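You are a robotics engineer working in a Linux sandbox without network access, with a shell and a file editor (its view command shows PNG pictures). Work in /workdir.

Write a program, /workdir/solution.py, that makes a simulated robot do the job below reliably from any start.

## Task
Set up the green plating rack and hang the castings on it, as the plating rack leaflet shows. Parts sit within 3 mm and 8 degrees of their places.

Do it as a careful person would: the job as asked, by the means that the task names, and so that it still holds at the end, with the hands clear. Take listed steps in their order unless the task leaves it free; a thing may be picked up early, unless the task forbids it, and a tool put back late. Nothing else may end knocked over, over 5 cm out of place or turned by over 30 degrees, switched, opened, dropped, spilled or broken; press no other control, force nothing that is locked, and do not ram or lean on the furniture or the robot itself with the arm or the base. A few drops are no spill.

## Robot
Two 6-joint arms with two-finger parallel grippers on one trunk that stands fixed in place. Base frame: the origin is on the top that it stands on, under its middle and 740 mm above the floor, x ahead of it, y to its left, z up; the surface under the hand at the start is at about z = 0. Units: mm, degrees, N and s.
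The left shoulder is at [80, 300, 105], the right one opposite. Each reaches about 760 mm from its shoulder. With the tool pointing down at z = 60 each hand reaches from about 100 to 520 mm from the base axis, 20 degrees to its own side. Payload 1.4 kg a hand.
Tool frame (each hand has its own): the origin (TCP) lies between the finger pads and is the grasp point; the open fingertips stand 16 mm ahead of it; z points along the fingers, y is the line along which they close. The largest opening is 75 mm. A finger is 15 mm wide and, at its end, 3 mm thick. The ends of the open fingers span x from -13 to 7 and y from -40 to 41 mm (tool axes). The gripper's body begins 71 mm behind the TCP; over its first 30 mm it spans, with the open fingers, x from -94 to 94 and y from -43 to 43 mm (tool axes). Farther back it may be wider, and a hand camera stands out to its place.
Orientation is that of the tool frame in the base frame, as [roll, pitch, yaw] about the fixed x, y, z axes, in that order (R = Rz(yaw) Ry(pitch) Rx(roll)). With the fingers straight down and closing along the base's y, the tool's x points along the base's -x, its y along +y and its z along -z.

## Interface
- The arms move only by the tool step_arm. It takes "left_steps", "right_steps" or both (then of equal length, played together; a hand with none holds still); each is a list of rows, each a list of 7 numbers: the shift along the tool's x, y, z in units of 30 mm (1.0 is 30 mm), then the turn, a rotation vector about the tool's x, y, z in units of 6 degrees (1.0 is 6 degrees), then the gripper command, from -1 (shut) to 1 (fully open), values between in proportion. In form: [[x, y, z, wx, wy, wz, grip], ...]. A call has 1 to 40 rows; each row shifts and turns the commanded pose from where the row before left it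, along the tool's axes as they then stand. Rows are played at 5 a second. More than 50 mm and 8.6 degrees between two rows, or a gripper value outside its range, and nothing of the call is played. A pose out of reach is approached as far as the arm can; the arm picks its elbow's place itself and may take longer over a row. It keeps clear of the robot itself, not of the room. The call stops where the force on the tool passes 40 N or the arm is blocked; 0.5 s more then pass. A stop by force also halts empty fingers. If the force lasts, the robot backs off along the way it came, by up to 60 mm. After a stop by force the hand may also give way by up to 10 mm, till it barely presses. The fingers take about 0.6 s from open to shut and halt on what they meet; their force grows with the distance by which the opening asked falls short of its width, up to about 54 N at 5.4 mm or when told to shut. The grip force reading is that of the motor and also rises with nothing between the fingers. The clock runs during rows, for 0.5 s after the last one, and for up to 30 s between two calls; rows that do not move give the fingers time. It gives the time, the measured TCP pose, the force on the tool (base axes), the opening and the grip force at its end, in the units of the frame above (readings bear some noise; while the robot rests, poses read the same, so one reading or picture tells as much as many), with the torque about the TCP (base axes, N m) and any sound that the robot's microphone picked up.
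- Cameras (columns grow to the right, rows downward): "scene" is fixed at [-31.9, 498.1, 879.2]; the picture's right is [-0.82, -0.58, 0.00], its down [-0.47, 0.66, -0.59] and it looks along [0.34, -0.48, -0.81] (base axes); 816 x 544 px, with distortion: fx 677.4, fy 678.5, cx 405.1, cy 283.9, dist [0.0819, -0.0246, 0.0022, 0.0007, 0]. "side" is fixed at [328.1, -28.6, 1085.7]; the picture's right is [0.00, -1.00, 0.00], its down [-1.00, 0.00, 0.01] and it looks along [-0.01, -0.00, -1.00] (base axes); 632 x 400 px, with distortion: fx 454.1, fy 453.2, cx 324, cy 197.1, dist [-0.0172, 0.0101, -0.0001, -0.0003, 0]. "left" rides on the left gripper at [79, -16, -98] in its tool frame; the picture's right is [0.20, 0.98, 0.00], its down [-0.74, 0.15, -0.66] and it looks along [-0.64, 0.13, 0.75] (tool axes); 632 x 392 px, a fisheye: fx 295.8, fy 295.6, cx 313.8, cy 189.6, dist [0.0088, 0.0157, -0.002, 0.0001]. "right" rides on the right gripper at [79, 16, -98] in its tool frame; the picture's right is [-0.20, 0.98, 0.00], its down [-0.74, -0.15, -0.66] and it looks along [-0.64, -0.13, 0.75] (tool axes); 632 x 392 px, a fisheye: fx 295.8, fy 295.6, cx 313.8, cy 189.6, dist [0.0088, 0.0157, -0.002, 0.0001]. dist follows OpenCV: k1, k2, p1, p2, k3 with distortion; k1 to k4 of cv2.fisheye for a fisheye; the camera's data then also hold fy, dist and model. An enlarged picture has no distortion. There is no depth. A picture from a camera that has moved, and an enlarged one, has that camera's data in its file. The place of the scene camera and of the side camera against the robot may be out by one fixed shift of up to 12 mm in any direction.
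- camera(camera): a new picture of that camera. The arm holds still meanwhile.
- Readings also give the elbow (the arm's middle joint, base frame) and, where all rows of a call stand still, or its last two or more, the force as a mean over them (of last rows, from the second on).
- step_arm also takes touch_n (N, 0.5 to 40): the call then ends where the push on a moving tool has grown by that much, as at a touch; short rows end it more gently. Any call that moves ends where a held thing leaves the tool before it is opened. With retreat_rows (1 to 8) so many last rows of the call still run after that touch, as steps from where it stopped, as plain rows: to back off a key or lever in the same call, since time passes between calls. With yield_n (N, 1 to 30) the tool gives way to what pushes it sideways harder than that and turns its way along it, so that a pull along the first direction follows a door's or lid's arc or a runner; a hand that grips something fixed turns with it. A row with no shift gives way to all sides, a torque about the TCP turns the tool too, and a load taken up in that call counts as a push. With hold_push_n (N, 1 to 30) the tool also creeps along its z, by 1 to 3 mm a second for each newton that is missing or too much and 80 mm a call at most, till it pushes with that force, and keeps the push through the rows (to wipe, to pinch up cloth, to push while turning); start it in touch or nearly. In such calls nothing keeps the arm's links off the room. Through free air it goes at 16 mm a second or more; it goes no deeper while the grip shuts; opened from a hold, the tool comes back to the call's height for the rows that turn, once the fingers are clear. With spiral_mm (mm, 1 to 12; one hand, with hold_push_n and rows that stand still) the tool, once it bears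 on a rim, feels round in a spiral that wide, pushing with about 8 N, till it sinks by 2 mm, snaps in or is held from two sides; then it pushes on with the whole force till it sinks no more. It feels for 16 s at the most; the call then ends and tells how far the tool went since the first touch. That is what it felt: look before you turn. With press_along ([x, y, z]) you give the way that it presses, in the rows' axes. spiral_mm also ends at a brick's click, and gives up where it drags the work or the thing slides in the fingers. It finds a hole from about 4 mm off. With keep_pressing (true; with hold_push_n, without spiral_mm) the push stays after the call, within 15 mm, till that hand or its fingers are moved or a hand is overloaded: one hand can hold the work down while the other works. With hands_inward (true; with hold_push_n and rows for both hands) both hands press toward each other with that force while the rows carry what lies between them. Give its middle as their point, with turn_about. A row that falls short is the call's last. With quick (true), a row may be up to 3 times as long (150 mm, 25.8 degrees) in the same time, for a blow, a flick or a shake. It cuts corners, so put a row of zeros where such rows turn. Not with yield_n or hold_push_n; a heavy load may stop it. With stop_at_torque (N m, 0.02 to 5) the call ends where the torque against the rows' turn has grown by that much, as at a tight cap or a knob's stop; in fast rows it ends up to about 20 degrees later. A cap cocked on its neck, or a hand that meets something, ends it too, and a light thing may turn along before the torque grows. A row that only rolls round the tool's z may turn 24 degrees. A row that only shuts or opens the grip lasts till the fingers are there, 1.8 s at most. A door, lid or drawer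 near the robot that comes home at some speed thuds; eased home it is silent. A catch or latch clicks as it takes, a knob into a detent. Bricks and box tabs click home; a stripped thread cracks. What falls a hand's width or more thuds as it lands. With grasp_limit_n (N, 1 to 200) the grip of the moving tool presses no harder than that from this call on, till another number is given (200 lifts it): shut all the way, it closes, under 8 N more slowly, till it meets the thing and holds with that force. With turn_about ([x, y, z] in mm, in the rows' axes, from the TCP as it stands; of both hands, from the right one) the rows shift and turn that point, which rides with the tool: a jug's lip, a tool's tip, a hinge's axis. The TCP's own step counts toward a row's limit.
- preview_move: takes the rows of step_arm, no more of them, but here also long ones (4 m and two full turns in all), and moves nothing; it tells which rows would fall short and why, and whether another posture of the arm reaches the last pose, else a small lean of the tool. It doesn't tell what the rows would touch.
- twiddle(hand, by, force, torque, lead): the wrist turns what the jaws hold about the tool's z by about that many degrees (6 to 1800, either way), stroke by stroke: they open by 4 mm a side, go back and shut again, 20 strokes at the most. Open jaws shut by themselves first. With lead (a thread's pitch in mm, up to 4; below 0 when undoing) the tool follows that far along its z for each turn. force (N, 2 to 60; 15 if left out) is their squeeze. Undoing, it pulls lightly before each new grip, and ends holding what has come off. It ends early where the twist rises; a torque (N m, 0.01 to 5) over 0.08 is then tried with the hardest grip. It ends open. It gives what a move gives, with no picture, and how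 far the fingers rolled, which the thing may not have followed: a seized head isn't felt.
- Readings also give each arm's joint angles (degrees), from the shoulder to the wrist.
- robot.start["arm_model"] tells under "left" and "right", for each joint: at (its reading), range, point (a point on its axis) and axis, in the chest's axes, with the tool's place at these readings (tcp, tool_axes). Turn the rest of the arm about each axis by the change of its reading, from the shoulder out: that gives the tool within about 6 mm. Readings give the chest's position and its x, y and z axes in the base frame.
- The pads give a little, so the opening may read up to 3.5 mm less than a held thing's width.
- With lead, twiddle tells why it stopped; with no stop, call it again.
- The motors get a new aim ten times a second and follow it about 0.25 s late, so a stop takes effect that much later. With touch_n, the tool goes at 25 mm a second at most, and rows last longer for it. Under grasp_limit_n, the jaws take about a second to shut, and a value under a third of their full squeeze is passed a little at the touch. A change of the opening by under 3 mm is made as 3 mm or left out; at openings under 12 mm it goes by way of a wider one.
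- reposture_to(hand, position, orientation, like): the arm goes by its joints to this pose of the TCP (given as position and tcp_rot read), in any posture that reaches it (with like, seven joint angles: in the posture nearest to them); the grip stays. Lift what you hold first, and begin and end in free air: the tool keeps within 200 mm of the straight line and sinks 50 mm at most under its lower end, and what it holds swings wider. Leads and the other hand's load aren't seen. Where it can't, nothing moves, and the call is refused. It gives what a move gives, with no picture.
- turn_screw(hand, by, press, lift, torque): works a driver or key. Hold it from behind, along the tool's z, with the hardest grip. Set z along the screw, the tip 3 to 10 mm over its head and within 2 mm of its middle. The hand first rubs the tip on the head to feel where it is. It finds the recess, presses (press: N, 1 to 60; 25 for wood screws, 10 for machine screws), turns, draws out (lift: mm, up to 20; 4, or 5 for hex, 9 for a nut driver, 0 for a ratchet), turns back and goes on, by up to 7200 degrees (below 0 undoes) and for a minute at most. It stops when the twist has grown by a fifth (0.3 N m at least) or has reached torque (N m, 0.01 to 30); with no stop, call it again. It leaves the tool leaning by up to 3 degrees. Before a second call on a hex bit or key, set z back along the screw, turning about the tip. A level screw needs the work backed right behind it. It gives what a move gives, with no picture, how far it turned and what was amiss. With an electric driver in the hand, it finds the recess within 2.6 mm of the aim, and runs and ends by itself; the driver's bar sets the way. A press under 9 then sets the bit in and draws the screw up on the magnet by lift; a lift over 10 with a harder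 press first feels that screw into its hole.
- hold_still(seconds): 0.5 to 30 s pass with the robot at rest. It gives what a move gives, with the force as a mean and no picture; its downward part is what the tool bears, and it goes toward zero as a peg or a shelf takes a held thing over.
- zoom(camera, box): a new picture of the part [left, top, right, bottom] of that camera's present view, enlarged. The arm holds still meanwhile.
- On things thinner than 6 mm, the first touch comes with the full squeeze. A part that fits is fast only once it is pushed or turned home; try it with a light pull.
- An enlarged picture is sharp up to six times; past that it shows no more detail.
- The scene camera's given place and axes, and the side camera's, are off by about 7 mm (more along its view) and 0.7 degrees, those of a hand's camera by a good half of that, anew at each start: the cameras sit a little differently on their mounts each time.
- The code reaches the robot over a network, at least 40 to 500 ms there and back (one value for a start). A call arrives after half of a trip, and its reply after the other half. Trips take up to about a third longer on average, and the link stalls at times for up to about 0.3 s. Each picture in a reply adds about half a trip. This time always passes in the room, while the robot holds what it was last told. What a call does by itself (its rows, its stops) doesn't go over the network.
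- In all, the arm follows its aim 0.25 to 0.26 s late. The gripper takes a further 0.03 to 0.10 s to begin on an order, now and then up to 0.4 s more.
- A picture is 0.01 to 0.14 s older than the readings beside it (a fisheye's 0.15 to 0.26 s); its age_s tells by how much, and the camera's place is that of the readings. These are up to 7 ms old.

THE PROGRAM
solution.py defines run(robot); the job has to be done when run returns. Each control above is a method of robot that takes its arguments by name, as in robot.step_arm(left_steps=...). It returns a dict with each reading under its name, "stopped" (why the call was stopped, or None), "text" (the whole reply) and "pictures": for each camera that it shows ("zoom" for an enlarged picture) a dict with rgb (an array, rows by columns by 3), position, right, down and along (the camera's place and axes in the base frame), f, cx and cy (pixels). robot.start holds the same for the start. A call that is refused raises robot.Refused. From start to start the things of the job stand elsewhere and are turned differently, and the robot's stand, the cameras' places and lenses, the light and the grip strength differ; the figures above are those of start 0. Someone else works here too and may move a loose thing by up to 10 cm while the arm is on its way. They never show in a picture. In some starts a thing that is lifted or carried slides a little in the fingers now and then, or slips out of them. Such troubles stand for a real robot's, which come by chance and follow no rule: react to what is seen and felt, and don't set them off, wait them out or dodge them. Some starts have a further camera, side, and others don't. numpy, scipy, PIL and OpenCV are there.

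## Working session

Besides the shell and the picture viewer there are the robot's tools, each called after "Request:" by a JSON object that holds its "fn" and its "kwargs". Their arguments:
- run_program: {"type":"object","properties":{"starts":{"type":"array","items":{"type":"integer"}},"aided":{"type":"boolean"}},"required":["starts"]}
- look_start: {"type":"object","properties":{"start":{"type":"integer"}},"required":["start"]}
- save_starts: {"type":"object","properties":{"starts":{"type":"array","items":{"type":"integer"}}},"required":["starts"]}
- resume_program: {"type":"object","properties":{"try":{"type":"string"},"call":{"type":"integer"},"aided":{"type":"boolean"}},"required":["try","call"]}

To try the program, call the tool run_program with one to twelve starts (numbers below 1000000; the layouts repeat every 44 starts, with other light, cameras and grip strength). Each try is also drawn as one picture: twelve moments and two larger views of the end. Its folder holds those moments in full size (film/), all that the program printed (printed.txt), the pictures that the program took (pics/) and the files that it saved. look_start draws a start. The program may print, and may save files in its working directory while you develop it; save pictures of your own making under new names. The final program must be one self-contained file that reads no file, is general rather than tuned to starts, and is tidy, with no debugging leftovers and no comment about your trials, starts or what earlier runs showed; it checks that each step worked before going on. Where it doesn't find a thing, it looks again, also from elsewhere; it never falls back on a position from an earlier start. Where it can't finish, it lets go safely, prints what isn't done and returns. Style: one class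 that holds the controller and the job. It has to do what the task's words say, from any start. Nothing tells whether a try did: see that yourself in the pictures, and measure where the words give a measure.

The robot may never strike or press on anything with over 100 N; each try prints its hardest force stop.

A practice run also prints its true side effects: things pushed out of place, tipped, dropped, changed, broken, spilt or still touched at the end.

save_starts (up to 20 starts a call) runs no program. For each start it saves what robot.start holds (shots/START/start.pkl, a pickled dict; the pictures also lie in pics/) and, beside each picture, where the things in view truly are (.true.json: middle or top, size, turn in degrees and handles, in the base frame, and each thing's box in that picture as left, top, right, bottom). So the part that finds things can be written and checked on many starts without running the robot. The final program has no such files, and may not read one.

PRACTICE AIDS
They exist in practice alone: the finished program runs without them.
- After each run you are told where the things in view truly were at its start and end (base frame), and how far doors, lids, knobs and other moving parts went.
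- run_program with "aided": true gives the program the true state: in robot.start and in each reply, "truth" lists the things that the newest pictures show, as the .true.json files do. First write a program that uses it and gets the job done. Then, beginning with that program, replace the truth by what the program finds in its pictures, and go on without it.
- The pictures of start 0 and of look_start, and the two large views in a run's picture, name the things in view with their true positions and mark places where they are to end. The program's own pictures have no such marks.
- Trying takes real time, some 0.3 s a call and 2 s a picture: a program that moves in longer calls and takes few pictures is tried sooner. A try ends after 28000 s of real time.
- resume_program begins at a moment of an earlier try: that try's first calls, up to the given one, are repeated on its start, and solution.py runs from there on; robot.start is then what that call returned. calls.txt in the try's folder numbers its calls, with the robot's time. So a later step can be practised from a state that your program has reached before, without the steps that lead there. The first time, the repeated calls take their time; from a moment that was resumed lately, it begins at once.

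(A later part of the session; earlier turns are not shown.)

```bash
cd /workdir && cat src/p5.py
```

```text
    # ------------------------------------------------------------ planning

    def way_in(self, kind, tool, on_rack):
        """The tool's poses, from far to near, by which it comes to `tool`."""
        if on_rack:
            high = THREADING.get(kind)
            shifts = [(-42, 0, high + 5), (-21, 0, high), (-2, 0, high)] if high else [(-8, 0, 33), (0, 0, 26)]
            shifts = np.array(shifts) @ self.rack.pose[:3, :3].T
        else:
            shifts = np.outer([45, 25, 9], unit(UP - tool[:3, 1] * tool[2, 1]))
        return [frame(*shift) @ tool for shift in shifts] + [tool]

    def best_reach(self, arm, kind, pose, grasp, on_rack, ignored=None):
        """The best tool pose for a grasp on a part at `pose`, with its cost; None if there is no room or reach."""
        others = self.robot_balls([])
        offsets = self.errors[arm.part][:6]
        tools = pose @ LIKENESSES[kind] @ grasp.pose
        q = angles_for(arm.side, tools) - offsets
        costs = 5 * abs(np.arcsin(np.clip(tools[:, 2, 1], -1, 1))) + norm(q[:, 4:] / [70, 120], axis=1)
        costs[(leeway(q) < .5) | (tools[:, 2, 2] > .1)] = np.inf
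        best = None
        for tool, cost in sorted(zip(tools, costs), key=lambda pair: pair[1]):
            if cost >= (best.cost if best else np.inf):
                break
            poses = self.way_in(kind, tool, on_rack)[::-1] + [tool @ frame(z=-BACK_OFF)] * on_rack
            path = angles_for(arm.side, np.array(poses))
            path += self.solve(arm, tool) - path[0]
            spare, room, doubtful = leeway(path).min(), 2.5, False
            if spare < 1:
                continue
            cramped = arm.body_room - min(self.body_gap(arm, angles) for angles in path[[0, -1]])
            cost += max(0, 9 - spare) / 3 + max(0, 65 - path[0, 2]) / 8 + max(0, cramped + 20) / 8
            if cramped > 25 or best and cost >= best.cost:
                continue
            for at, angles in zip(poses, path):
                balls = self.body_balls(arm, angles, at, grasp.width + SPARE_OPENING)
                room = self.gap(balls, others, [ignored], room)
                doubtful |= self.clutter_gap(balls, True) < 0
                if room < -1.5 and (on_rack or room < -7 or self.gap(balls * [1, 1, 1, .8], others, [ignored], 0.) < -1.5):
                    break
            else:
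                cost += (2.5 - room) / 2 + 4 * doubtful + TIGHT * ((room < 0 or spare < 3 or cramped > 0) + 1. * (room < -1.5))
                if not best or cost < best.cost:
                    best = Bag(tool=tool, cost=cost)
        return best

    def best_turn(self, seat, yaw):
        """The best arm and grasp for turning a hook that stands in its socket by `yaw` off its heading."""
        options = []
        for arm, grasp in itertools.product(self.arms, TURNING_GRASPS):
            reaches = list(itertools.takewhile(bool, (
                self.best_reach(arm, 'hook', self.rack.pose @ seat.pose @ frame(rz=angle), grasp, True, seat.thing)
                for angle in (yaw, yaw / 2, 0))))
            if len(reaches) == 3:
                options.append(Bag(arm=arm, grasp=grasp, cost=grasp.cost + max(reach.cost for reach in reaches)))
        return cheapest(options)

    def best_seating(self, arm, seat, grasp):
        """How a part held so goes into its seat.  A hook may go in askew if it can be turned afterwards."""
        for yaw in sorted(range(-120, 121, 10), key=abs) if seat.kind == 'hook' else [0]:
            reach = self.best_reach(arm, seat.kind, self.rack.pose @ seat.pose @ frame(rz=yaw), grasp, True, arm.held)
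            if reach and (yaw == 0 or self.best_turn(seat, yaw)):
                reach.cost += abs(yaw) / 30 + 2 * (yaw != 0)
                return reach
        return None

    def free_places(self, thing):
        """Poses on the bare table at which a part could be set down, nearest first."""
        balls, others = SHAPES[thing.kind].balls, np.vstack([MAST] + [link_balls(chain(arm.side, arm.q))[:1] for arm in self.arms])
        rests = resting(thing.kind)
        now = 1 if thing.kind == 'hook' else int(np.argmax([rest[2, :3] @ thing.pose[2, :3] for rest in rests]))
        spots = np.mgrid[170:490:45., -400:410:40.].reshape(2, -1).T
        for spot in sorted(spots, key=lambda spot: norm(spot - thing.pose[:2, 3])):
            for number, yaw in itertools.product({0, now}, range(0, 360, 30)):
                pose = frame(*spot, rz=yaw) @ rests[number]
                around = np.c_[apply(pose, balls[:, :3])[:, :2], np.full((len(balls), 2), 20)]
                if self.open_table[map_cells(around)].all() and self.gap(around, others, [thing], 0.) >= 0:
                    yield pose

    def tries_with(self, arm, grasp, pose):
        return sum(name == arm.name and tried is grasp and norm(at - pose[:3, 3]) < 15 for name, tried, at in self.tries)

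    def plan(self, seat):
        """Which part to take for a seat, with which arm and grasp, and where to set it down first if need be."""
        kind = seat.kind
        finals = [(arm, grasp, reach.cost) for arm, grasp in itertools.product(self.arms, GRASPS[kind])
                  if (reach := self.best_seating(arm, seat, grasp))]

        def picks(thing, pose, choices):
            return [Bag(arm=arm, grasp=grasp, thing=thing, via=None,
                        cost=cost + grasp.cost + reach.cost + pose[0, 3] / 100 + 4 * self.tries_with(arm, grasp, pose))
                    for arm, grasp, cost in choices if (reach := self.best_reach(arm, kind, pose, grasp, False, thing))]

        options = [pick for thing in self.loose(kind) for pick in picks(thing, thing.pose, finals)]
        if not finals or any(pick.cost < TIGHT for pick in options):
            return cheapest(options)
        for thing in self.loose(kind):
            shifts = itertools.product(self.arms, SHIFTING_GRASPS[kind], [0])
            firsts = sorted(picks(thing, thing.pose, shifts), key=lambda pick: pick.cost)[:16]
            found = 0
            for pose in self.free_places(thing) if firsts else ():
                first, down = next(((pick, reach) for pick in firsts if (
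                    reach := self.best_reach(pick.arm, kind, pose, pick.grasp, False, thing))), (None, None))
                if first:
                    second = cheapest(picks(thing, pose, finals))
                    onward = second.cost if second else 4 * TIGHT - min(150, norm((pose - thing.pose)[:3, 3])) / 20
                    options.append(Bag(**{**vars(first), 'via': pose, 'cost': (first.cost + down.cost) / 2 + onward}))
                    found += (onward < TIGHT) + bool(second) / 2
                if found > 15:
                    break
            if any(pick.cost < .7 * TIGHT for pick in options):
                break
        return cheapest(options)

    # ------------------------------------------------------------ taking and placing

    def sight_part(self, arm, thing, near, doubt):
        """Measures a part anew, around the point `near`, with a hand's camera."""
        shape = CLOSE_UPS[thing.kind]
        points = apply(thing.pose, shape.balls[:, :3])
        view = self.look_at(arm.name, points[norm(points - near, axis=1) < 75], 5 + 4 * doubt, 3)
        hidden = self.masked_for(view, thing)
        turns = {'bar': [.4, .4, doubt / 2], 'hook': [1, 1, 2 * doubt]}.get(thing.kind, [.2] * 3)
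        guesses = [thing.pose] + [thing.pose @ frame(y=way * (PRONGS[1] - PRONGS[0])) for way in (-1, 1) if thing.kind == 'bar']
        found = likeliest((best_fit(view, shape, guesses, sigmas, hidden) for sigmas in (
            [doubt, doubt, doubt / 2, *turns], [2 * doubt, 2 * doubt, doubt, 1, 1, 2 * doubt])), shape.colour)
        if not found or (abs((found.pose - thing.pose)[:3, 3]) > np.multiply(doubt, [4.5, 4.5, 3.5])).any():
            return False
        thing.pose = found.pose
        return True

    @staticmethod
    def holds_well(arm):
        return -3.5 < arm.opening - arm.width < 2

    def sight_held(self, arm, view=None):
        """Measures how the part lies between the fingers, allowing for its having tipped there."""
        kind, tool = arm.held.kind, self.tool_pose(arm)
        if not self.holds_well(arm):
            raise Setback(f'the {arm.name} hand has lost the {kind}')
        points = apply(arm.hold, SHAPES[kind].balls[:, :3])
        view = view or self.look_at(arm.name, apply(tool, points[points[:, 0] > -45]), 10, 3)
        self.carry_along()
        hidden = self.masked_for(view, arm.held)

        def tipped(tip, turns):
            guess = frame(z=12, ry=tip) @ frame(z=-12) @ arm.hold
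            return fit(view, CLOSE_UPS[kind], tool @ guess, spread([2.5, .5, 2.5, *turns], inv(guess) @ frame(z=12)), hidden)

        askew = 3 if kind in RADIUS else .5
        ways = [(0, [.15] * 3)] * (kind in RADIUS) + [(tip, [askew, 5, askew]) for tip in sorted(range(-75, 76, 15), key=abs)]
        found = likeliest(itertools.starmap(tipped, ways), SHAPES[kind].colour)
        if not found:
            raise Setback(f'the {kind} has shifted in the {arm.name} hand')
        arm.hold = inv(tool) @ found.pose
        self.carry_along()
        return found

    def watch(self, arm, thing, tool):
        """Stands the idle arm where its camera will see from the side a part that `arm` brings to the rack."""
        idle, goal, shape = self.other(arm), self.solve(arm, tool), SHAPES[thing.kind]
        if arm.held:
            thing.pose = tool @ arm.hold
        middle = thing.pose[:3, 3]
        busy_ray = unit(middle - (tool @ arm.mount)[:3, 3])
        others = self.room_for(arm, tool)

        def promise(q):
            camera = self.tool_pose(idle, q) @ idle.mount
            seen = apply(inv(camera), middle)
            framed = seen[2] > 0 and (abs(seen[:2] / seen[2] - [0, -.2]) < [.6, .25]).all()
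            return framed * norm(np.cross(busy_ray, unit(middle - camera[:3, 3])))

        def merit(q):
            posed = self.tool_pose(idle, q)
            balls = self.body_balls(idle, q, posed, idle.opening)
            if balls[:, 2].min() < 95 or self.gap(balls, others, [thing], 20., True) < 20:
                return -1.
            view = Bag(name=idle.name, rgb=np.zeros((200, 200)), f=500., centre=np.zeros(2), pose=posed @ idle.mount)
            view.centre = 100 - project(view, middle)
            view.hidden = self.robot_mask(view, [(idle, q, posed), (arm, goal, tool)])
            shown, whole = (len(outline(view, shape, thing.pose, hidden)[0])
                            for hidden in (self.masked_for(view, thing), 0 * view.hidden))
            return promise(q) * shown / max(1, whole)

        best, best_merit = idle.q, merit(idle.q) if promise(idle.q) else 0.
        if best_merit < .18:
            around = np.random.default_rng(0).uniform([-35, -3, -25, -35, -35, -100], [35, 45, 25, 3, 35, 100], (3000, 6))
            postures = (q for q in PARKED + [self.idle_swing(idle) + 12 * idle.side, 0, 0, 0, 0, 0] + around
                        if promise(q) > .5)
            merits = ((q, value) for q in postures if (value := merit(q)) >= 0)
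            best = max([(best, best_merit + .05), *itertools.islice(merits, 20)], key=lambda pair: pair[1])[0]
        self.carry_along()
        if best is not idle.q:
            self.travel(idle, best)

    def sight_at_rack(self, arm, thing, free=False):
        """Measures a part against the rack: across its line of sight with this hand, and along it with the other."""
        shape = CLOSE_UPS[thing.kind]
        self.carry_along()
        try:
            side_view = self.sight_rack(self.other(arm), thing.pose[:3, 3])
            side_pose = inv(self.rack.pose) @ side_view.pose
        except Setback:
            side_view = None
        view = self.sight_rack(arm)
        expected = thing.pose
        if arm.held:
            found = self.sight_held(arm, view)
        else:
            ways = [[1.5] * 3 + [.15] * 3] * (thing.kind in RADIUS) + [[far] * 3 + SEAT_PLAY[thing.kind] for far in (1.5, 5)]
            found = likeliest((fit(view, shape, thing.pose, spread(way), self.masked_for(view, thing)) for way in ways),
                              shape.colour)
        if not found:
            return False
        if thing.kind in RADIUS and not free:  # it may have tipped on its prong, so its size tells little
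            ray = unit((found.pose - view.pose)[:3, 3])
            found.pose = frame(*ray * (ray @ (expected - found.pose)[:3, 3])) @ found.pose
        if side_view:
            side_view.pose = self.rack.pose @ side_pose
            side_view.hidden = self.robot_mask(side_view)
            found = self.refit(side_view, shape, thing, found, view)
        thing.on_rack = inv(self.rack.pose) @ found.pose
        if arm.held:
            arm.hold = inv(self.tool_pose(arm)) @ found.pose
        self.carry_along()
        return True

    def refit(self, view, shape, thing, found, first_view):
        """Improves a fit, chiefly along the line of sight of the view that it came from."""
        camera = apply(inv(found.pose), first_view.pose[:3, 3])
        spot = np.array([0, 60 * np.sign(camera[1]) * (thing.kind == 'bar'), 0])
        ray = unit(spot - camera)
        turns = [.15] * 3 if thing.kind in RADIUS else [.4 * play for play in SEAT_PLAY[thing.kind]]
        cov = found.cov + spread([.35] * 3 + turns, frame(*spot))
        cov[:3, :3] += 3 ** 2 * np.outer(ray, ray)
        better = fit(view, shape, found.pose, cov, self.masked_for(view, thing), (7, 5, 4, 3, 3))
        return better if better.score > GOOD_SCORE[shape.colour] else found

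    def pick(self, arm, thing, grasp):
        """Closes a hand on a part, looking at it twice on the way."""
        on_rack = thing.seat is not None
        reach = self.best_reach(arm, thing.kind, thing.pose, grasp, on_rack, thing)
        if not reach:
            raise Setback(f'no room to take the {thing.kind}')
        self.make_way(arm, reach.tool)
        grip = inv(thing.pose) @ reach.tool
        self.travel(arm, self.solve(arm, self.way_in(thing.kind, reach.tool, on_rack)[0]), grasp.width + SPARE_OPENING)
        arm.way_out = [self.tool_pose(arm)]
        for doubt, part in ((4, slice(1, -1)), (1.5, slice(-1, None))):
            if on_rack:
                self.sight_rack(arm)
            elif not self.sight_part(arm, thing, reach.tool[:3, 3], doubt) and doubt > 1:
                self.forget(thing)
                raise Setback(f'the {thing.kind} is not where it was')
            self.glide(arm, self.way_in(thing.kind, thing.pose @ grip, on_rack)[part], 7.)
        target = thing.pose @ grip
        if norm((self.tool_pose(arm) - target)[:3, 3]) > 6:
            self.in_doubt = True
            raise Setback(f'something is in the way to the {thing.kind}')
        self.settle(arm, target, target @ frame(z=12), [1.2, 1.8, 1.2, 2.5, 3, 2.5])
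        hold = inv(self.tool_pose(arm)) @ thing.pose
        self.set_grip(arm, 0)
        arm.held, arm.width = thing, grasp.width
< truncated lines 265-279 >
...ing, arm.held = arm.held, None
        thing.on_rack = inv(self.rack.pose) @ thing.pose
        self.set_grip(arm, arm.width + SPARE_OPENING)
        arm.way_out = [self.tool_pose(arm) @ frame(z=-BACK_OFF)]
        self.back_out(arm)

    def back_out(self, arm):
        poses, arm.way_out = [pose for pose in arm.way_out if leeway(self.solve(arm, pose)) > 0], []
        if poses:
            self.glide(arm, poses, 10., free=False)

    def touch_down(self, arm, target):
        """Lowers the tool through `target` until it stays behind its command; gives how high above it that is."""
        for height in (2, -3, -8, -13):
            self.glide(arm, [frame(z=height) @ target], 3., free=False)
            reached = self.tool_pose(arm)[2, 3] - target[2, 3]
            if reached > height + 3:
                break
        return reached

    def set_down(self, arm, places):
        """Sets the held part on the table, at the handiest of these places; one that has tipped is swung down."""
        thing, places = arm.held, list(places)
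        for hold in [arm.hold, arm.first_hold] + [inv(grasp.pose) for grasp in GRASPS[thing.kind] if thing.kind in RADIUS]:
            grasp = Bag(pose=inv(hold), width=arm.width)
            reaches = (self.best_reach(arm, thing.kind, pose, grasp, False, thing) for pose in places)
            if reach := cheapest(itertools.islice(filter(None, reaches), 15)):
                break
        else:
            raise Setback(f'no room to set the {thing.kind} down')
        target, tip = reach.tool, twist(arm.hold @ inv(hold)) * (thing.kind not in RADIUS)
        lowest = min(SHAPES[thing.kind].balls[:, :3], key=lambda point: apply(target @ arm.hold, point)[2])
        ends = [apply(target @ frame(*share * tip) @ hold, lowest) for share in np.linspace(1, 0, 6)]
        swing = [frame(*ends[-1] - end) @ target for end in ends if ends[-1][2] - end[2] > 10] + [frame(z=10) @ target]
        self.make_way(arm, target)
        self.travel(arm, self.solve(arm, frame(z=25 / len(swing)) @ swing[0]))
        arm.way_out = [frame(z=35) @ target]
        self.glide(arm, swing, free=False)
        self.settle(arm, swing[-1], frame(*(swing[-1] @ hold)[:3, 3]), [5, 5, 8, 1.5, 1.5, 5], False)
        if self.touch_down(arm, target) > 12:
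            self.open_table[map_cells(apply(target @ hold, SHAPES[thing.kind].balls[:, :3]))] = False
            raise Setback(f'something is in the way of the {thing.kind}')
        self.in_doubt |= hold is not arm.hold
        arm.hold = hold
        self.let_go(arm)

    def bring(self, arm, place, tolerance=None, about=np.eye(4), look=False, pace=6., free=True):
        """Brings the held part to a pose in the rack's frame, with a fresh look if asked; tells whether it got there."""
        self.glide(arm, [self.rack.pose @ place @ inv(arm.hold)], pace, free)
        if norm(self.held_miss(arm, place, inv(arm.hold))[:3]) > 7:
            return False
        if look:
            self.sight_at_rack(arm, arm.held, free)
        if not tolerance:
            return True
        point = self.rack.pose @ frame(*(place @ about)[:3, 3])
        self.settle(arm, self.rack.pose @ place @ inv(arm.hold), point, tolerance, free)
        return (abs(self.held_miss(arm, place, about)) < np.add(tolerance, 1.3)).all()

    def held_miss(self, arm, place, about=np.eye(4)):
        """How far the held part's point `about` is from where it would be at `place`, in the rack's axes."""
        point = self.rack.pose @ frame(*(place @ about)[:3, 3])
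        return twist(inv(point) @ self.tool_pose(arm) @ arm.hold @ inv(self.rack.pose @ place) @ point)

    def lay_bar(self, arm, place):
        """Dips the bar's near end into its pocket, slides it to the pocket's end wall, and lowers the far end."""
        end = np.sign(inv(arm.hold)[1, 3])
        corner = frame(0, end * 115.5, -9)

        def tilted(along, up, tilt):
            return place @ corner @ frame(0, end * along, up, rx=-end * tilt) @ inv(corner)

        return (self.bring(arm, tilted(-5.5, 23, 3), look=True)
                and self.bring(arm, tilted(-5.5, 18.5, 3), [.6, 2, 1.8, .8, 2, .5], corner)
                and self.bring(arm, tilted(-5, 9, 3), [.8, 3, 2.5, .8, 2, .4], frame(y=-end * 60), free=False)
                and self.bring(arm, tilted(2, 8, 3), pace=3., free=False)
                and self.bring(arm, tilted(1.5, 0, 0), pace=3., look=True, free=False)
                and abs(self.held_miss(arm, place)[2:4]) @ [1, 2] < 9)

    def hang_casting(self, arm, place):
        """Threads the casting over the prong's lip and lowers it on to the prong."""
        high = THREADING[arm.held.kind]
        return (self.bring(arm, frame(-21, 0, high) @ place, [4, 1.8, 1.8, 4, 3, 3])
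                and self.bring(arm, frame(-2, 0, high) @ place, [2, 2, 3, 4, 2.5, 2], look=True)
                and self.bring(arm, frame(-.3, .5, 5) @ place, [.6, 1.2, 2, 4, 2.5, 2], look=True, pace=3., free=False)
                and self.bring(arm, frame(-.3, .5, 1.3) @ place, [1, 1.5, 1.3, 4, 2.5, 2], pace=3., free=False))

    def plant_hook(self, arm, place):
        """Lowers the hook's stem into the socket, aiming anew whenever it lands on the rim."""
        tip = frame(z=-24)
        dips = (self.bring(arm, frame(z=20.5) @ place, [.5, .5, 2, 1, 1, 3], tip, look=True)
                and self.bring(arm, frame(z=9) @ place, [1, 1, 3, 1, 1, 3], tip, pace=3., free=False) for _ in range(4))
        return (self.bring(arm, frame(z=26) @ place, [1, 1, 3, 1, 1, 3], tip, look=True) and any(dips)
                and self.bring(arm, frame(z=-1) @ place, pace=3., look=True, free=False)
                and (abs(self.held_miss(arm, place)) < [3, 3, 6, 7, 7, 15]).all())

    def seat_part(self, arm, seat):
        """Carries the held part to its seat, puts it in and lets go."""
        thing = arm.held
        put = {'bar': self.lay_bar, 'hook': self.plant_hook}.get(seat.kind, self.hang_casting)
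        for _ in range(5):
            reach = self.best_seating(arm, seat, Bag(pose=inv(arm.hold), width=arm.width))
            if not reach:
                break
            place = inv(self.rack.pose) @ reach.tool @ arm.hold
            way = self.way_in(seat.kind, reach.tool, True)
            self.make_way(arm, reach.tool)
            self.travel(arm, self.solve(arm, way[0]))
            self.watch(arm, thing, way[-2])
            self.sight_held(arm, self.sight_rack(arm))
            target = self.rack.pose @ place @ inv(arm.hold)
            if abs(twist(inv(reach.tool) @ target)).max() > 7:
                continue
            arm.way_out = self.way_in(seat.kind, target, True)[-2::-1]
            if put(arm, place):
                thing.seat, seat.thing, thing.on_rack = seat, thing, place
                self.let_go(arm)
                return
            self.back_out(arm)
        raise Setback(f'the {seat.kind} does not go into its seat')

    def seat_miss(self, seat):
        """How far, in mm and in degrees, a seat's part was last seen from its place."""
        off = inv(seat.pose) @ seat.thing.on_rack
        angle = np.degrees(np.arccos(min(1, abs(off[0, 0])))) if seat.kind in RADIUS else norm(twist(off)[3:])
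        return norm(off[:3, 3]), angle

    def inspect(self, arm, seat):
        """Checks with the hands' cameras that a part has stayed in its seat."""
        if not self.sight_at_rack(arm, seat.thing):
            self.forget(seat.thing)
            raise Setback(f'the {seat.kind} has not stayed in its seat')
        if seat.kind in RADIUS:
            seat.thing.on_rack = seat.pose

    def remeasure(self, thing, views):
        """The pose of a part on the rack that suits all these views best.  A casting may be anywhere on its prong."""
        shape, masks = SHAPES[thing.kind], [self.masked_for(view, thing) for view in views]
        guesses, results = [thing.on_rack], []
        if thing.kind in RADIUS:
            guesses = [thing.seat.pose @ frame(x, .6, rz=yaw) for x in np.linspace(-6, 6, 9) for yaw in (0, -14, 14)]
        for guess in guesses:
            known = Bag(pose=self.rack.pose @ guess, cov=spread([1, .6, .3, *SEAT_PLAY[thing.kind]]))
            hits = count = 0
            for view, hidden in zip(views, masks):
                found = fit(view, shape, known.pose, known.cov, hidden, (5, 4, 3, 3), known.pose)
                known = found if found.count > 25 and found.score > GOOD_SCORE[shape.colour] else known
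                hits, count = hits + found.score * found.count, count + found.count
            results.append(Bag(pose=known.pose, score=hits / (count + 10), count=count))
        return max(results, key=lambda found: found.score)

    def review(self):
        """Measures all that is on the rack with the fixed cameras, which see best how far along its prong a casting is."""
        self.park(self.arms[0], 75)
        self.park(self.arms[1])
        views = [view for name in self.fixed if (view := self.gauged_view(name))]
        for thing in [seat.thing for seat in self.seats if seat.thing]:
            found = self.remeasure(thing, views)
            if found.score > (.55 if SHAPES[thing.kind].colour == 'silver' else .3):
                thing.on_rack = inv(self.rack.pose) @ found.pose
            elif found.count > 40:
                print(f'a {thing.kind} has left its seat')
                self.forget(thing)
        self.carry_along()

    def turn_hook(self, seat):
        """Takes a hook that stands in its socket by the collar, and turns its curl to the back."""
        yaw = heading(seat.thing.on_rack)
        turn = self.best_turn(seat, yaw)
        if not turn:
            raise Setback('no room to turn the hook')
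        arm = turn.arm
        self.pick(arm, seat.thing, turn.grasp)
        tool = self.tool_pose(arm)
        axis = frame(*(tool @ arm.hold)[:3, 3])
        yaw = heading(inv(self.rack.pose) @ tool @ arm.hold)
        self.glide(arm, [axis @ frame(rz=-angle) @ inv(axis) @ tool for angle in np.linspace(0, yaw, 8)[1:]], 10., free=False)
        self.bring(arm, frame(z=-.5) @ seat.pose, [2, 2, 1.5, 3, 3, 1.2], free=False)
        self.let_go(arm)
        self.inspect(arm, seat)

    def take_hold(self, seat):
        """Closes the handier hand on a part that is on the rack, and gives that arm."""
        choice = cheapest([Bag(arm=arm, grasp=grasp, cost=grasp.cost + reach.cost)
                           for arm, grasp in itertools.product(self.arms, GRASPS[seat.kind])
                           if (reach := self.best_reach(arm, seat.kind, seat.thing.pose, grasp, True, seat.thing))])
        if not choice:
            raise Setback(f'no room to put the {seat.kind} right')
        self.pick(choice.arm, seat.thing, choice.grasp)
        return choice.arm

    def shift_casting(self, seat):
        """Moves a casting along its prong, and turns it square."""
        arm = self.take_hold(seat)
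        self.bring(arm, frame(z=4) @ seat.thing.on_rack, pace=3., free=False)
        self.bring(arm, frame(0, .5, 4) @ seat.pose, [.5, 1.2, 2, 4, 1.5, 1.5], pace=3.)
        self.bring(arm, frame(0, .5, 1.3) @ seat.pose, [1, 1.5, 1.3, 4, 2.5, 2], pace=3., free=False)
        self.let_go(arm)
        self.inspect(arm, seat)

    def take_out(self, seat):
        """Takes a part that does not sit well off the rack again."""
        arm = self.take_hold(seat)
        arm.held.seat = seat.thing = None
        arm.way_out = self.way_in(seat.kind, self.tool_pose(arm), True)[-2::-1]
        self.back_out(arm)
        self.sight_held(arm)

    # ------------------------------------------------------------ the job

    def is_done(self, seat, limits=(2.2, 5.5)):
        return bool(seat.thing) and (np.array(self.seat_miss(seat)) < limits).all()

    def needs_work(self, seat):
        blocked = seat.base and not seat.base.thing or any(other.thing and other.base is seat for other in self.seats)
        return not self.is_done(seat) and not blocked and seat.attempts < ATTEMPTS

    def fetch(self, seat):
        """Takes up a part for a seat, or moves one to where it can be taken up the right way."""
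        plan = not self.in_doubt and self.plan(seat)
        if not plan:
            self.survey()
            plan = self.plan(seat)
        if not plan:
            seat.attempts += 3
            raise Setback(f'no {seat.kind} can be taken')
        self.tries.append((plan.arm.name, plan.grasp, plan.thing.pose[:3, 3]))
        self.pick(plan.arm, plan.thing, plan.grasp)
        self.lift(plan.arm)
        if plan.via is not None:
            self.set_down(plan.arm, [plan.via])

    def work_on(self, seat):
        if any(arm.held for arm in self.arms):
            raise Setback('a hand is not free')
        if seat.thing:
            {'bar': self.take_out, 'hook': self.turn_hook}.get(seat.kind, self.shift_casting)(seat)
        else:
            self.fetch(seat)
        for arm in self.arms:
            if arm.held:
                self.seat_part(arm, seat)
                self.inspect(arm, seat)

    def free_hand(self, arm):
        """Brings a hand clear and empty."""
        if arm.held and arm.held.seat:
            self.let_go(arm)
        if arm.held and not self.holds_well(arm):
            self.forget(arm.held)
            arm.held = None
            self.set_grip(arm, arm.width + SPARE_OPENING)
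        self.back_out(arm)
        if arm.held:
            self.set_down(arm, self.free_places(arm.held))

    def attempt(self, step, *arguments, tries=1):
        """Runs a step, again after a setback if there are tries left, and tells whether it came through."""
        for _ in range(tries):
            try:
                step(*arguments)
                return True
            except (Setback, self.robot.Refused) as setback:
                print(setback)
        return False

    def complete(self, seats):
        """Works on these seats, and checks them, till none needs any more."""
        while any(self.needs_work(seat) for seat in seats):
            for seat in seats:
                while self.needs_work(seat):
                    seat.attempts += 1
                    if not self.attempt(self.work_on, seat):
                        self.recover()
            self.attempt(self.review, tries=2)

    def recover(self):
        self.in_doubt = True
        for arm in self.arms:
            self.attempt(self.free_hand, arm, tries=4)

    def run(self):
        for arm in self.arms:
            self.attempt(self.raise_arm, arm)
        if self.attempt(self.get_ready, tries=3):
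            for step in range(len(PARTS)):
                self.complete([seat for seat in self.seats if seat.kind in PARTS[:step + 1]])
        for seat in self.seats:
            if not self.is_done(seat, (3, 8)):
                print(f'not done: a {seat.kind} is', 'not quite in its place' if seat.thing else 'missing from the rack')


def run(robot):
    PlatingRackJob(robot).run()
```

Request:
{"fn": "run_program", "kwargs": {"starts": [3,4,5,7], "aided": true}}

```text
start 3: the program ran to its end; ended at 1556 s after 659 calls; force stops 0; side effects: none; picture: runs/025_start3/film.png
truly, at the start (base frame, mm): plating rack frame middle [330.0, 107.0, 108.0], turned -91.0 degrees; pronged bar middle [233.0, 267.0, 9.0], turned 1.0 degrees; pronged bar middle [328.0, 318.0, 9.0], turned 0.0 degrees; pronged bar middle [363.0, 376.0, 9.0], turned 7.0 degrees; cast ring middle [347.0, -239.0, 12.0], turned -121.0 degrees; cast ring middle [418.0, -107.0, 12.0], turned -85.0 degrees; cast ring middle [106.0, -70.0, 12.0], turned -178.0 degrees; cast ring middle [108.0, 48.0, 12.0], turned -13.0 degrees; cast medium hoop middle [246.0, -121.0, 20.0], turned -93.0 degrees; cast medium hoop middle [286.0, -123.0, 20.0], turned -93.0 degrees; cast medium hoop middle [326.0, -125.0, 20.0], turned -93.0 degrees; cast medium hoop middle [366.0, -127.0, 20.0], turned -93.0 degrees; cast large hoop middle [249.0, -65.0, 23.0], turned -93.0 degrees; cast large hoop middle [289.0, -67.0, 23.0], turned -93.0 degrees; cast large hoop middle [329.0, -69.0, 23.0], turned -93.0 degrees; cast large hoop middle [369.0, -71.0, 23.0], turned -93.0 degrees
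truly, at the end (base frame, mm): plating rack frame middle [330.0, 107.0, 108.0], turned -91.0 degrees; pronged bar middle [349.0, 107.0, 171.0], turned -91.0 degrees; pronged bar middle [304.0, 108.0, 121.0], turned -91.0 degrees; pronged bar middle [259.0, 109.0, 71.0], turned -91.0 degrees; cast ring middle [347.0, 81.0, 155.0], turned -90.0 degrees; cast ring middle [346.0, 29.0, 155.0], turned -92.0 degrees; cast ring middle [347.0, 133.0, 155.0], turned -91.0 degrees; cast ring middle [349.0, 185.0, 155.0], turned 89.0 degrees; cast medium hoop middle [304.0, 186.0, 102.0], turned -89.0 degrees; cast medium hoop middle [303.0, 134.0, 101.0], turned -91.0 degrees; cast medium hoop middle [301.0, 82.0, 101.0], turned -91.0 degrees; cast medium hoop middle [301.0, 30.0, 101.0], turned -91.0 degrees; cast large hoop middle [266.0, 278.0, 18.0], turned -151.0 degrees; cast large hoop middle [256.0, 135.0, 49.0], turned 89.0 degrees; cast large hoop middle [329.0, -69.0, 23.0], turned -93.0 degrees; cast large hoop middle [369.0, -72.0, 23.0], turned -93.0 degrees
                                              ^^^^^^^^^^^^^^^^^^^^^^^^
KeyError: 'enough'

b0.9/1 b0.7/1 b1.1/2 r0.8/1 r0.7/2 r0.6/0 r0.7/1 m1.2/1 m0.9/0 m1.1/1 m0.9/0 l- l0.0/0 l- l- h- h-

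start 4: the program ran to its end; ended at 1848 s after 930 calls; force stops 0; side effects: none; picture: runs/025_start4/film.png
truly, at the start (base frame, mm): plating rack frame middle [329.0, 105.0, 108.0], turned -91.0 degrees; pronged bar middle [286.0, 298.0, 9.0], turned -6.0 degrees; pronged bar middle [280.0, 427.0, 9.0], turned -4.0 degrees; pronged bar middle [277.0, 367.0, 9.0], turned 1.0 degrees; cast ring middle [430.0, -181.0, 12.0], turned 131.0 degrees; cast ring middle [206.0, -34.0, 12.0], turned -60.0 degrees; cast ring middle [230.0, -253.0, 12.0], turned 158.0 degrees; cast ring middle [425.0, -46.0, 12.0], turned 8.0 degrees; cast medium hoop middle [255.0, -191.0, 20.0], turned -83.0 degrees; cast medium hoop middle [295.0, -186.0, 20.0], turned -83.0 degrees; cast medium hoop middle [335.0, -180.0, 20.0], turned -83.0 degrees; cast medium hoop middle [374.0, -175.0, 20.0], turned -83.0 degrees; cast large hoop middle [248.0, -135.0, 23.0], turned -83.0 degrees; cast large hoop middle [288.0, -130.0, 23.0], turned -83.0 degrees; cast large hoop middle [327.0, -125.0, 23.0], turned -83.0 degrees; cast large hoop middle [367.0, -120.0, 23.0], turned -83.0 degrees
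truly, at the end (base frame, mm): plating rack frame middle [329.0, 105.0, 108.0], turned -91.0 degrees; pronged bar middle [348.0, 105.0, 171.0], turned -91.0 degrees; pronged bar middle [303.0, 106.0, 121.0], turned -91.0 degrees; pronged bar middle [258.0, 107.0, 71.0], turned -91.0 degrees; cast ring middle [347.0, 131.0, 155.0], turned 90.0 degrees; cast ring middle [348.0, 184.0, 155.0], turned -90.0 degrees; cast ring middle [344.0, 27.0, 155.0], turned -92.0 degrees; cast ring middle [345.0, 79.0, 155.0], turned -91.0 degrees; cast medium hoop middle [299.0, 29.0, 101.0], turned 88.0 degrees; cast medium hoop middle [301.0, 133.0, 101.0], turned -93.0 degrees; cast medium hoop middle [303.0, 184.0, 101.0], turned -90.0 degrees; cast medium hoop middle [301.0, 80.0, 101.0], turned -92.0 degrees; cast large hoop middle [258.0, 185.0, 48.0], turned -93.0 degrees; cast large hoop middle [256.0, 134.0, 48.0], turned -92.0 degrees; cast large hoop middle [254.0, 81.0, 48.0], turned -92.0 degrees; cast large hoop middle [245.0, -37.0, 4.0], turned -91.0 degrees
b1.0/2 b1.1/1 b0.8/2 r1.1/1 r1.0/2 r0.5/0 r0.3/2 m0.7/2 m1.2/2 m0.9/1 m0.8/1 l0.7/2 l0.7/1 l0.8/1 l- h1.5/4 h1.5/2

start 5: the program ran to its end; ended at 2195 s after 1270 calls; force stops 0; side effects: none; picture: runs/025_start5/film.png
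truly, at the start (base frame, mm): plating rack frame middle [367.0, 85.0, 108.0], turned -92.0 degrees; pronged bar middle [393.0, 256.0, 9.0], turned -175.0 degrees; pronged bar middle [263.0, 324.0, 9.0], turned 2.0 degrees; pronged bar middle [450.0, 404.0, 9.0], turned 174.0 degrees; cast ring middle [239.0, -228.0, 12.0], turned -157.0 degrees; cast ring middle [461.0, -271.0, 12.0], turned 84.0 degrees; cast ring middle [429.0, -308.0, 12.0], turned -90.0 degrees; cast ring middle [291.0, -256.0, 12.0], turned -158.0 degrees; cast medium hoop middle [301.0, -145.0, 20.0], turned -91.0 degrees; cast medium hoop middle [341.0, -146.0, 20.0], turned -91.0 degrees; cast medium hoop middle [381.0, -147.0, 20.0], turned -91.0 degrees; cast medium hoop middle [421.0, -148.0, 20.0], turned -91.0 degrees; cast large hoop middle [302.0, -89.0, 23.0], turned -91.0 degrees; cast large hoop middle [342.0, -90.0, 23.0], turned -91.0 degrees; cast large hoop middle [382.0, -91.0, 23.0], turned -91.0 degrees; cast large hoop middle [422.0, -92.0, 23.0], turned -91.0 degrees
truly, at the end (base frame, mm): plating rack frame middle [346.0, 86.0, 108.0], turned -86.0 degrees; pronged bar middle [365.0, 88.0, 171.0], turned -86.0 degrees; pronged bar middle [275.0, 82.0, 71.0], turned -86.0 degrees; pronged bar middle [320.0, 85.0, 121.0], turned -86.0 degrees; cast ring middle [355.0, 165.0, 155.0], turned -86.0 degrees; cast ring middle [366.0, 10.0, 155.0], turned 92.0 degrees; cast ring middle [364.0, 62.0, 155.0], turned -87.0 degrees; cast medium hoop middle [313.0, 163.0, 101.0], turned -85.0 degrees; cast medium hoop middle [317.0, 111.0, 101.0], turned -86.0 degrees; cast medium hoop middle [319.0, 59.0, 101.0], turned -86.0 degrees; cast medium hoop middle [323.0, 7.0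, 101.0], turned -86.0 degrees; cast large hoop middle [269.0, 236.0, 18.0], turned -151.0 degrees; cast large hoop middle [239.0, 194.0, 18.0], turned 177.0 degrees; cast large hoop middle [382.0, -91.0, 23.0], turned -92.0 degrees; cast large hoop middle [259.0, -45.0, 18.0], turned -91.0 degrees; copper hook middle [133.0, -25.0, 6.0], turned -111.0 degrees
                                              ^^^^^^^^^^^^^^^^^^^^^^^^
KeyError: 'enough'

b1.0/1 b0.9/1 b1.0/1 r1.3/2 r1.0/0 r1.0/0 r0.7/2 m0.8/1 m1.2/1 m1.0/1 m1.0/3 l- l- l- l- h- h-

start 7: the program ran to its end; ended at 2164 s after 936 calls; force stops 0; side effects: none; picture: runs/025_start7/film.png
truly, at the start (base frame, mm): plating rack frame middle [388.0, 83.0, 108.0], turned -93.0 degrees; pronged bar middle [363.0, 256.0, 9.0], turned 177.0 degrees; pronged bar middle [397.0, 323.0, 9.0], turned -1.0 degrees; pronged bar middle [363.0, 392.0, 9.0], turned -2.0 degrees; cast ring middle [134.0, -219.0, 12.0], turned -46.0 degrees; cast ring middle [286.0, -270.0, 12.0], turned 13.0 degrees; cast ring middle [145.0, -38.0, 12.0], turned 160.0 degrees; cast ring middle [470.0, -165.0, 12.0], turned -96.0 degrees; cast medium hoop middle [303.0, -151.0, 20.0], turned -88.0 degrees; cast medium hoop middle [343.0, -149.0, 20.0], turned -88.0 degrees; cast medium hoop middle [383.0, -148.0, 20.0], turned -88.0 degrees; cast medium hoop middle [423.0, -146.0, 20.0], turned -88.0 degrees; cast large hoop middle [301.0, -95.0, 23.0], turned -88.0 degrees; cast large hoop middle [341.0, -93.0, 23.0], turned -88.0 degrees; cast large hoop middle [381.0, -92.0, 23.0], turned -88.0 degrees; cast large hoop middle [421.0, -90.0, 23.0], turned -88.0 degrees
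truly, at the end (base frame, mm): plating rack frame middle [388.0, 83.0, 108.0], turned -93.0 degrees; pronged bar middle [407.0, 82.0, 171.0], turned -93.0 degrees; pronged bar middle [317.0, 87.0, 71.0], turned -93.0 degrees; pronged bar middle [362.0, 85.0, 121.0], turned -93.0 degrees; cast ring middle [407.0, 109.0, 155.0], turned 87.0 degrees; cast ring middle [404.0, 57.0, 155.0], turned 87.0 degrees; cast ring middle [410.0, 161.0, 155.0], turned -93.0 degrees; cast ring middle [401.0, 4.0, 155.0], turned -95.0 degrees; cast medium hoop middle [365.0, 163.0, 101.0], turned -92.0 degrees; cast medium hoop middle [362.0, 111.0, 101.0], turned -93.0 degrees; cast medium hoop middle [359.0, 59.0, 101.0], turned -93.0 degrees; cast medium hoop middle [355.0, 7.0, 101.0], turned -94.0 degrees; cast large hoop middle [319.0, 166.0, 48.0], turned -94.0 degrees; cast large hoop middle [317.0, 113.0, 48.0], turned -94.0 degrees; cast large hoop middle [314.0, 62.0, 49.0], turned -93.0 degrees; cast large hoop middle [259.0, -40.0, 18.0], turned -30.0 degrees
b0.9/1 b0.5/0 b1.0/2 r1.1/1 r1.2/1 r1.1/1 r1.1/3 m0.8/1 m0.8/1 m1.1/1 m1.1/2 l0.0/0 l0.5/4 l1.0/1 l- h1.2/1 h1.3/2
```

```bash
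cd /workdir && cp -r src old/src_025 && for s in 3 4 5 7; do echo == $s; ./sm.sh 025.$s 150 2500; done
```

```text
== 3
[130] no bar can be taken; [144] no bar can be taken; [158] no bar can be taken; [179] !! RACK MOVED [331.0, 107.0, 108.0] -91.0 0; [183] the medium has not stayed in its seat; [222] take_out medium; [230] !! RACK MOVED [328.0, 108.0, 108.0] -90.0 0; [231] the medium does not go into its seat; [231] no room to set the medium down; [231] no room to set the medium down; [231] no room to set the medium down; [231] no room to set the medium down; [231] the medium does not go into its seat; [231] no room to set the medium down; [231] no room to set the medium down; [231] no room to set the medium down; [231] no room to set the medium down; [231] the medium does not go into its seat;  if D.bad>MAXBAD or sum(len(a.bumps) for a in s.arms)>2: raise KeyError('enough'); KeyError: 'enough'; 

== 4
[73] the bar is not where it was; [114] text ['stopped in row 10 (left hand): the held thing left the tool']; [153] the bar is not where it was; [199] !! RACK MOVED [329.0, 104.0, 108.0] -91.0 0; [204] text ['stopped in row 11 (left hand): the held thing left the tool']; [267] no bar can be taken; [330] no bar can be taken; [388] no bar can be taken;  if D.bad>MAXBAD or sum(len(a.bumps) for a in s.arms)>2: raise KeyError('enough'); KeyError: 'enough'; 

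== 5
[64] -> left [445 403 9.] via (([170., -85., 9.]), -60) 5.6; [110] -> left [261 339 9.] via (([260., 365., 9.]), 60) 18.5; [141] the left hand does not see the rack where it was; [152] the bar is not where it was; [204] take_out bar; [287] the bar does not go into its seat; [296] the bar is not where it was; [327] the fingers missed the large; [376] take_out large; [385] !! RACK MOVED [368.0, 85.0, 108.0] -92.0 0; [385] text ['stopped in row 1 (left hand): the force on the tool passed its limit at 40 N']; [387] no clear way for the left arm;  if D.bad>MAXBAD or sum(len(a.bumps) for a in s.arms)>2: raise KeyError('enough'); KeyError: 'enough'; 

== 7
[104] the bar does not go into its seat; [135] -> left [373 246 8.] via (([260., 230., 9.]), -30) 10.9; [137] the bar is not where it was; [165] -> left [373 246 8.] via (([260., 230., 9.]), -60) 12.3; [167] the bar is not where it was; [195] -> left [373 246 8.] via (([260., 230., 9.]), -60) 12.8; [197] the bar is not where it was; [312] take_out medium; [318] !! RACK MOVED [388.0, 82.0, 108.0] -93.0 0; [318] the fingers missed the medium; [390] no medium can be taken; [419] take_out large; [460] the large does not go into its seat;  if D.bad>MAXBAD or sum(len(a.bumps) for a in s.arms)>2: raise KeyError('enough'); KeyError: 'enough'; 
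```

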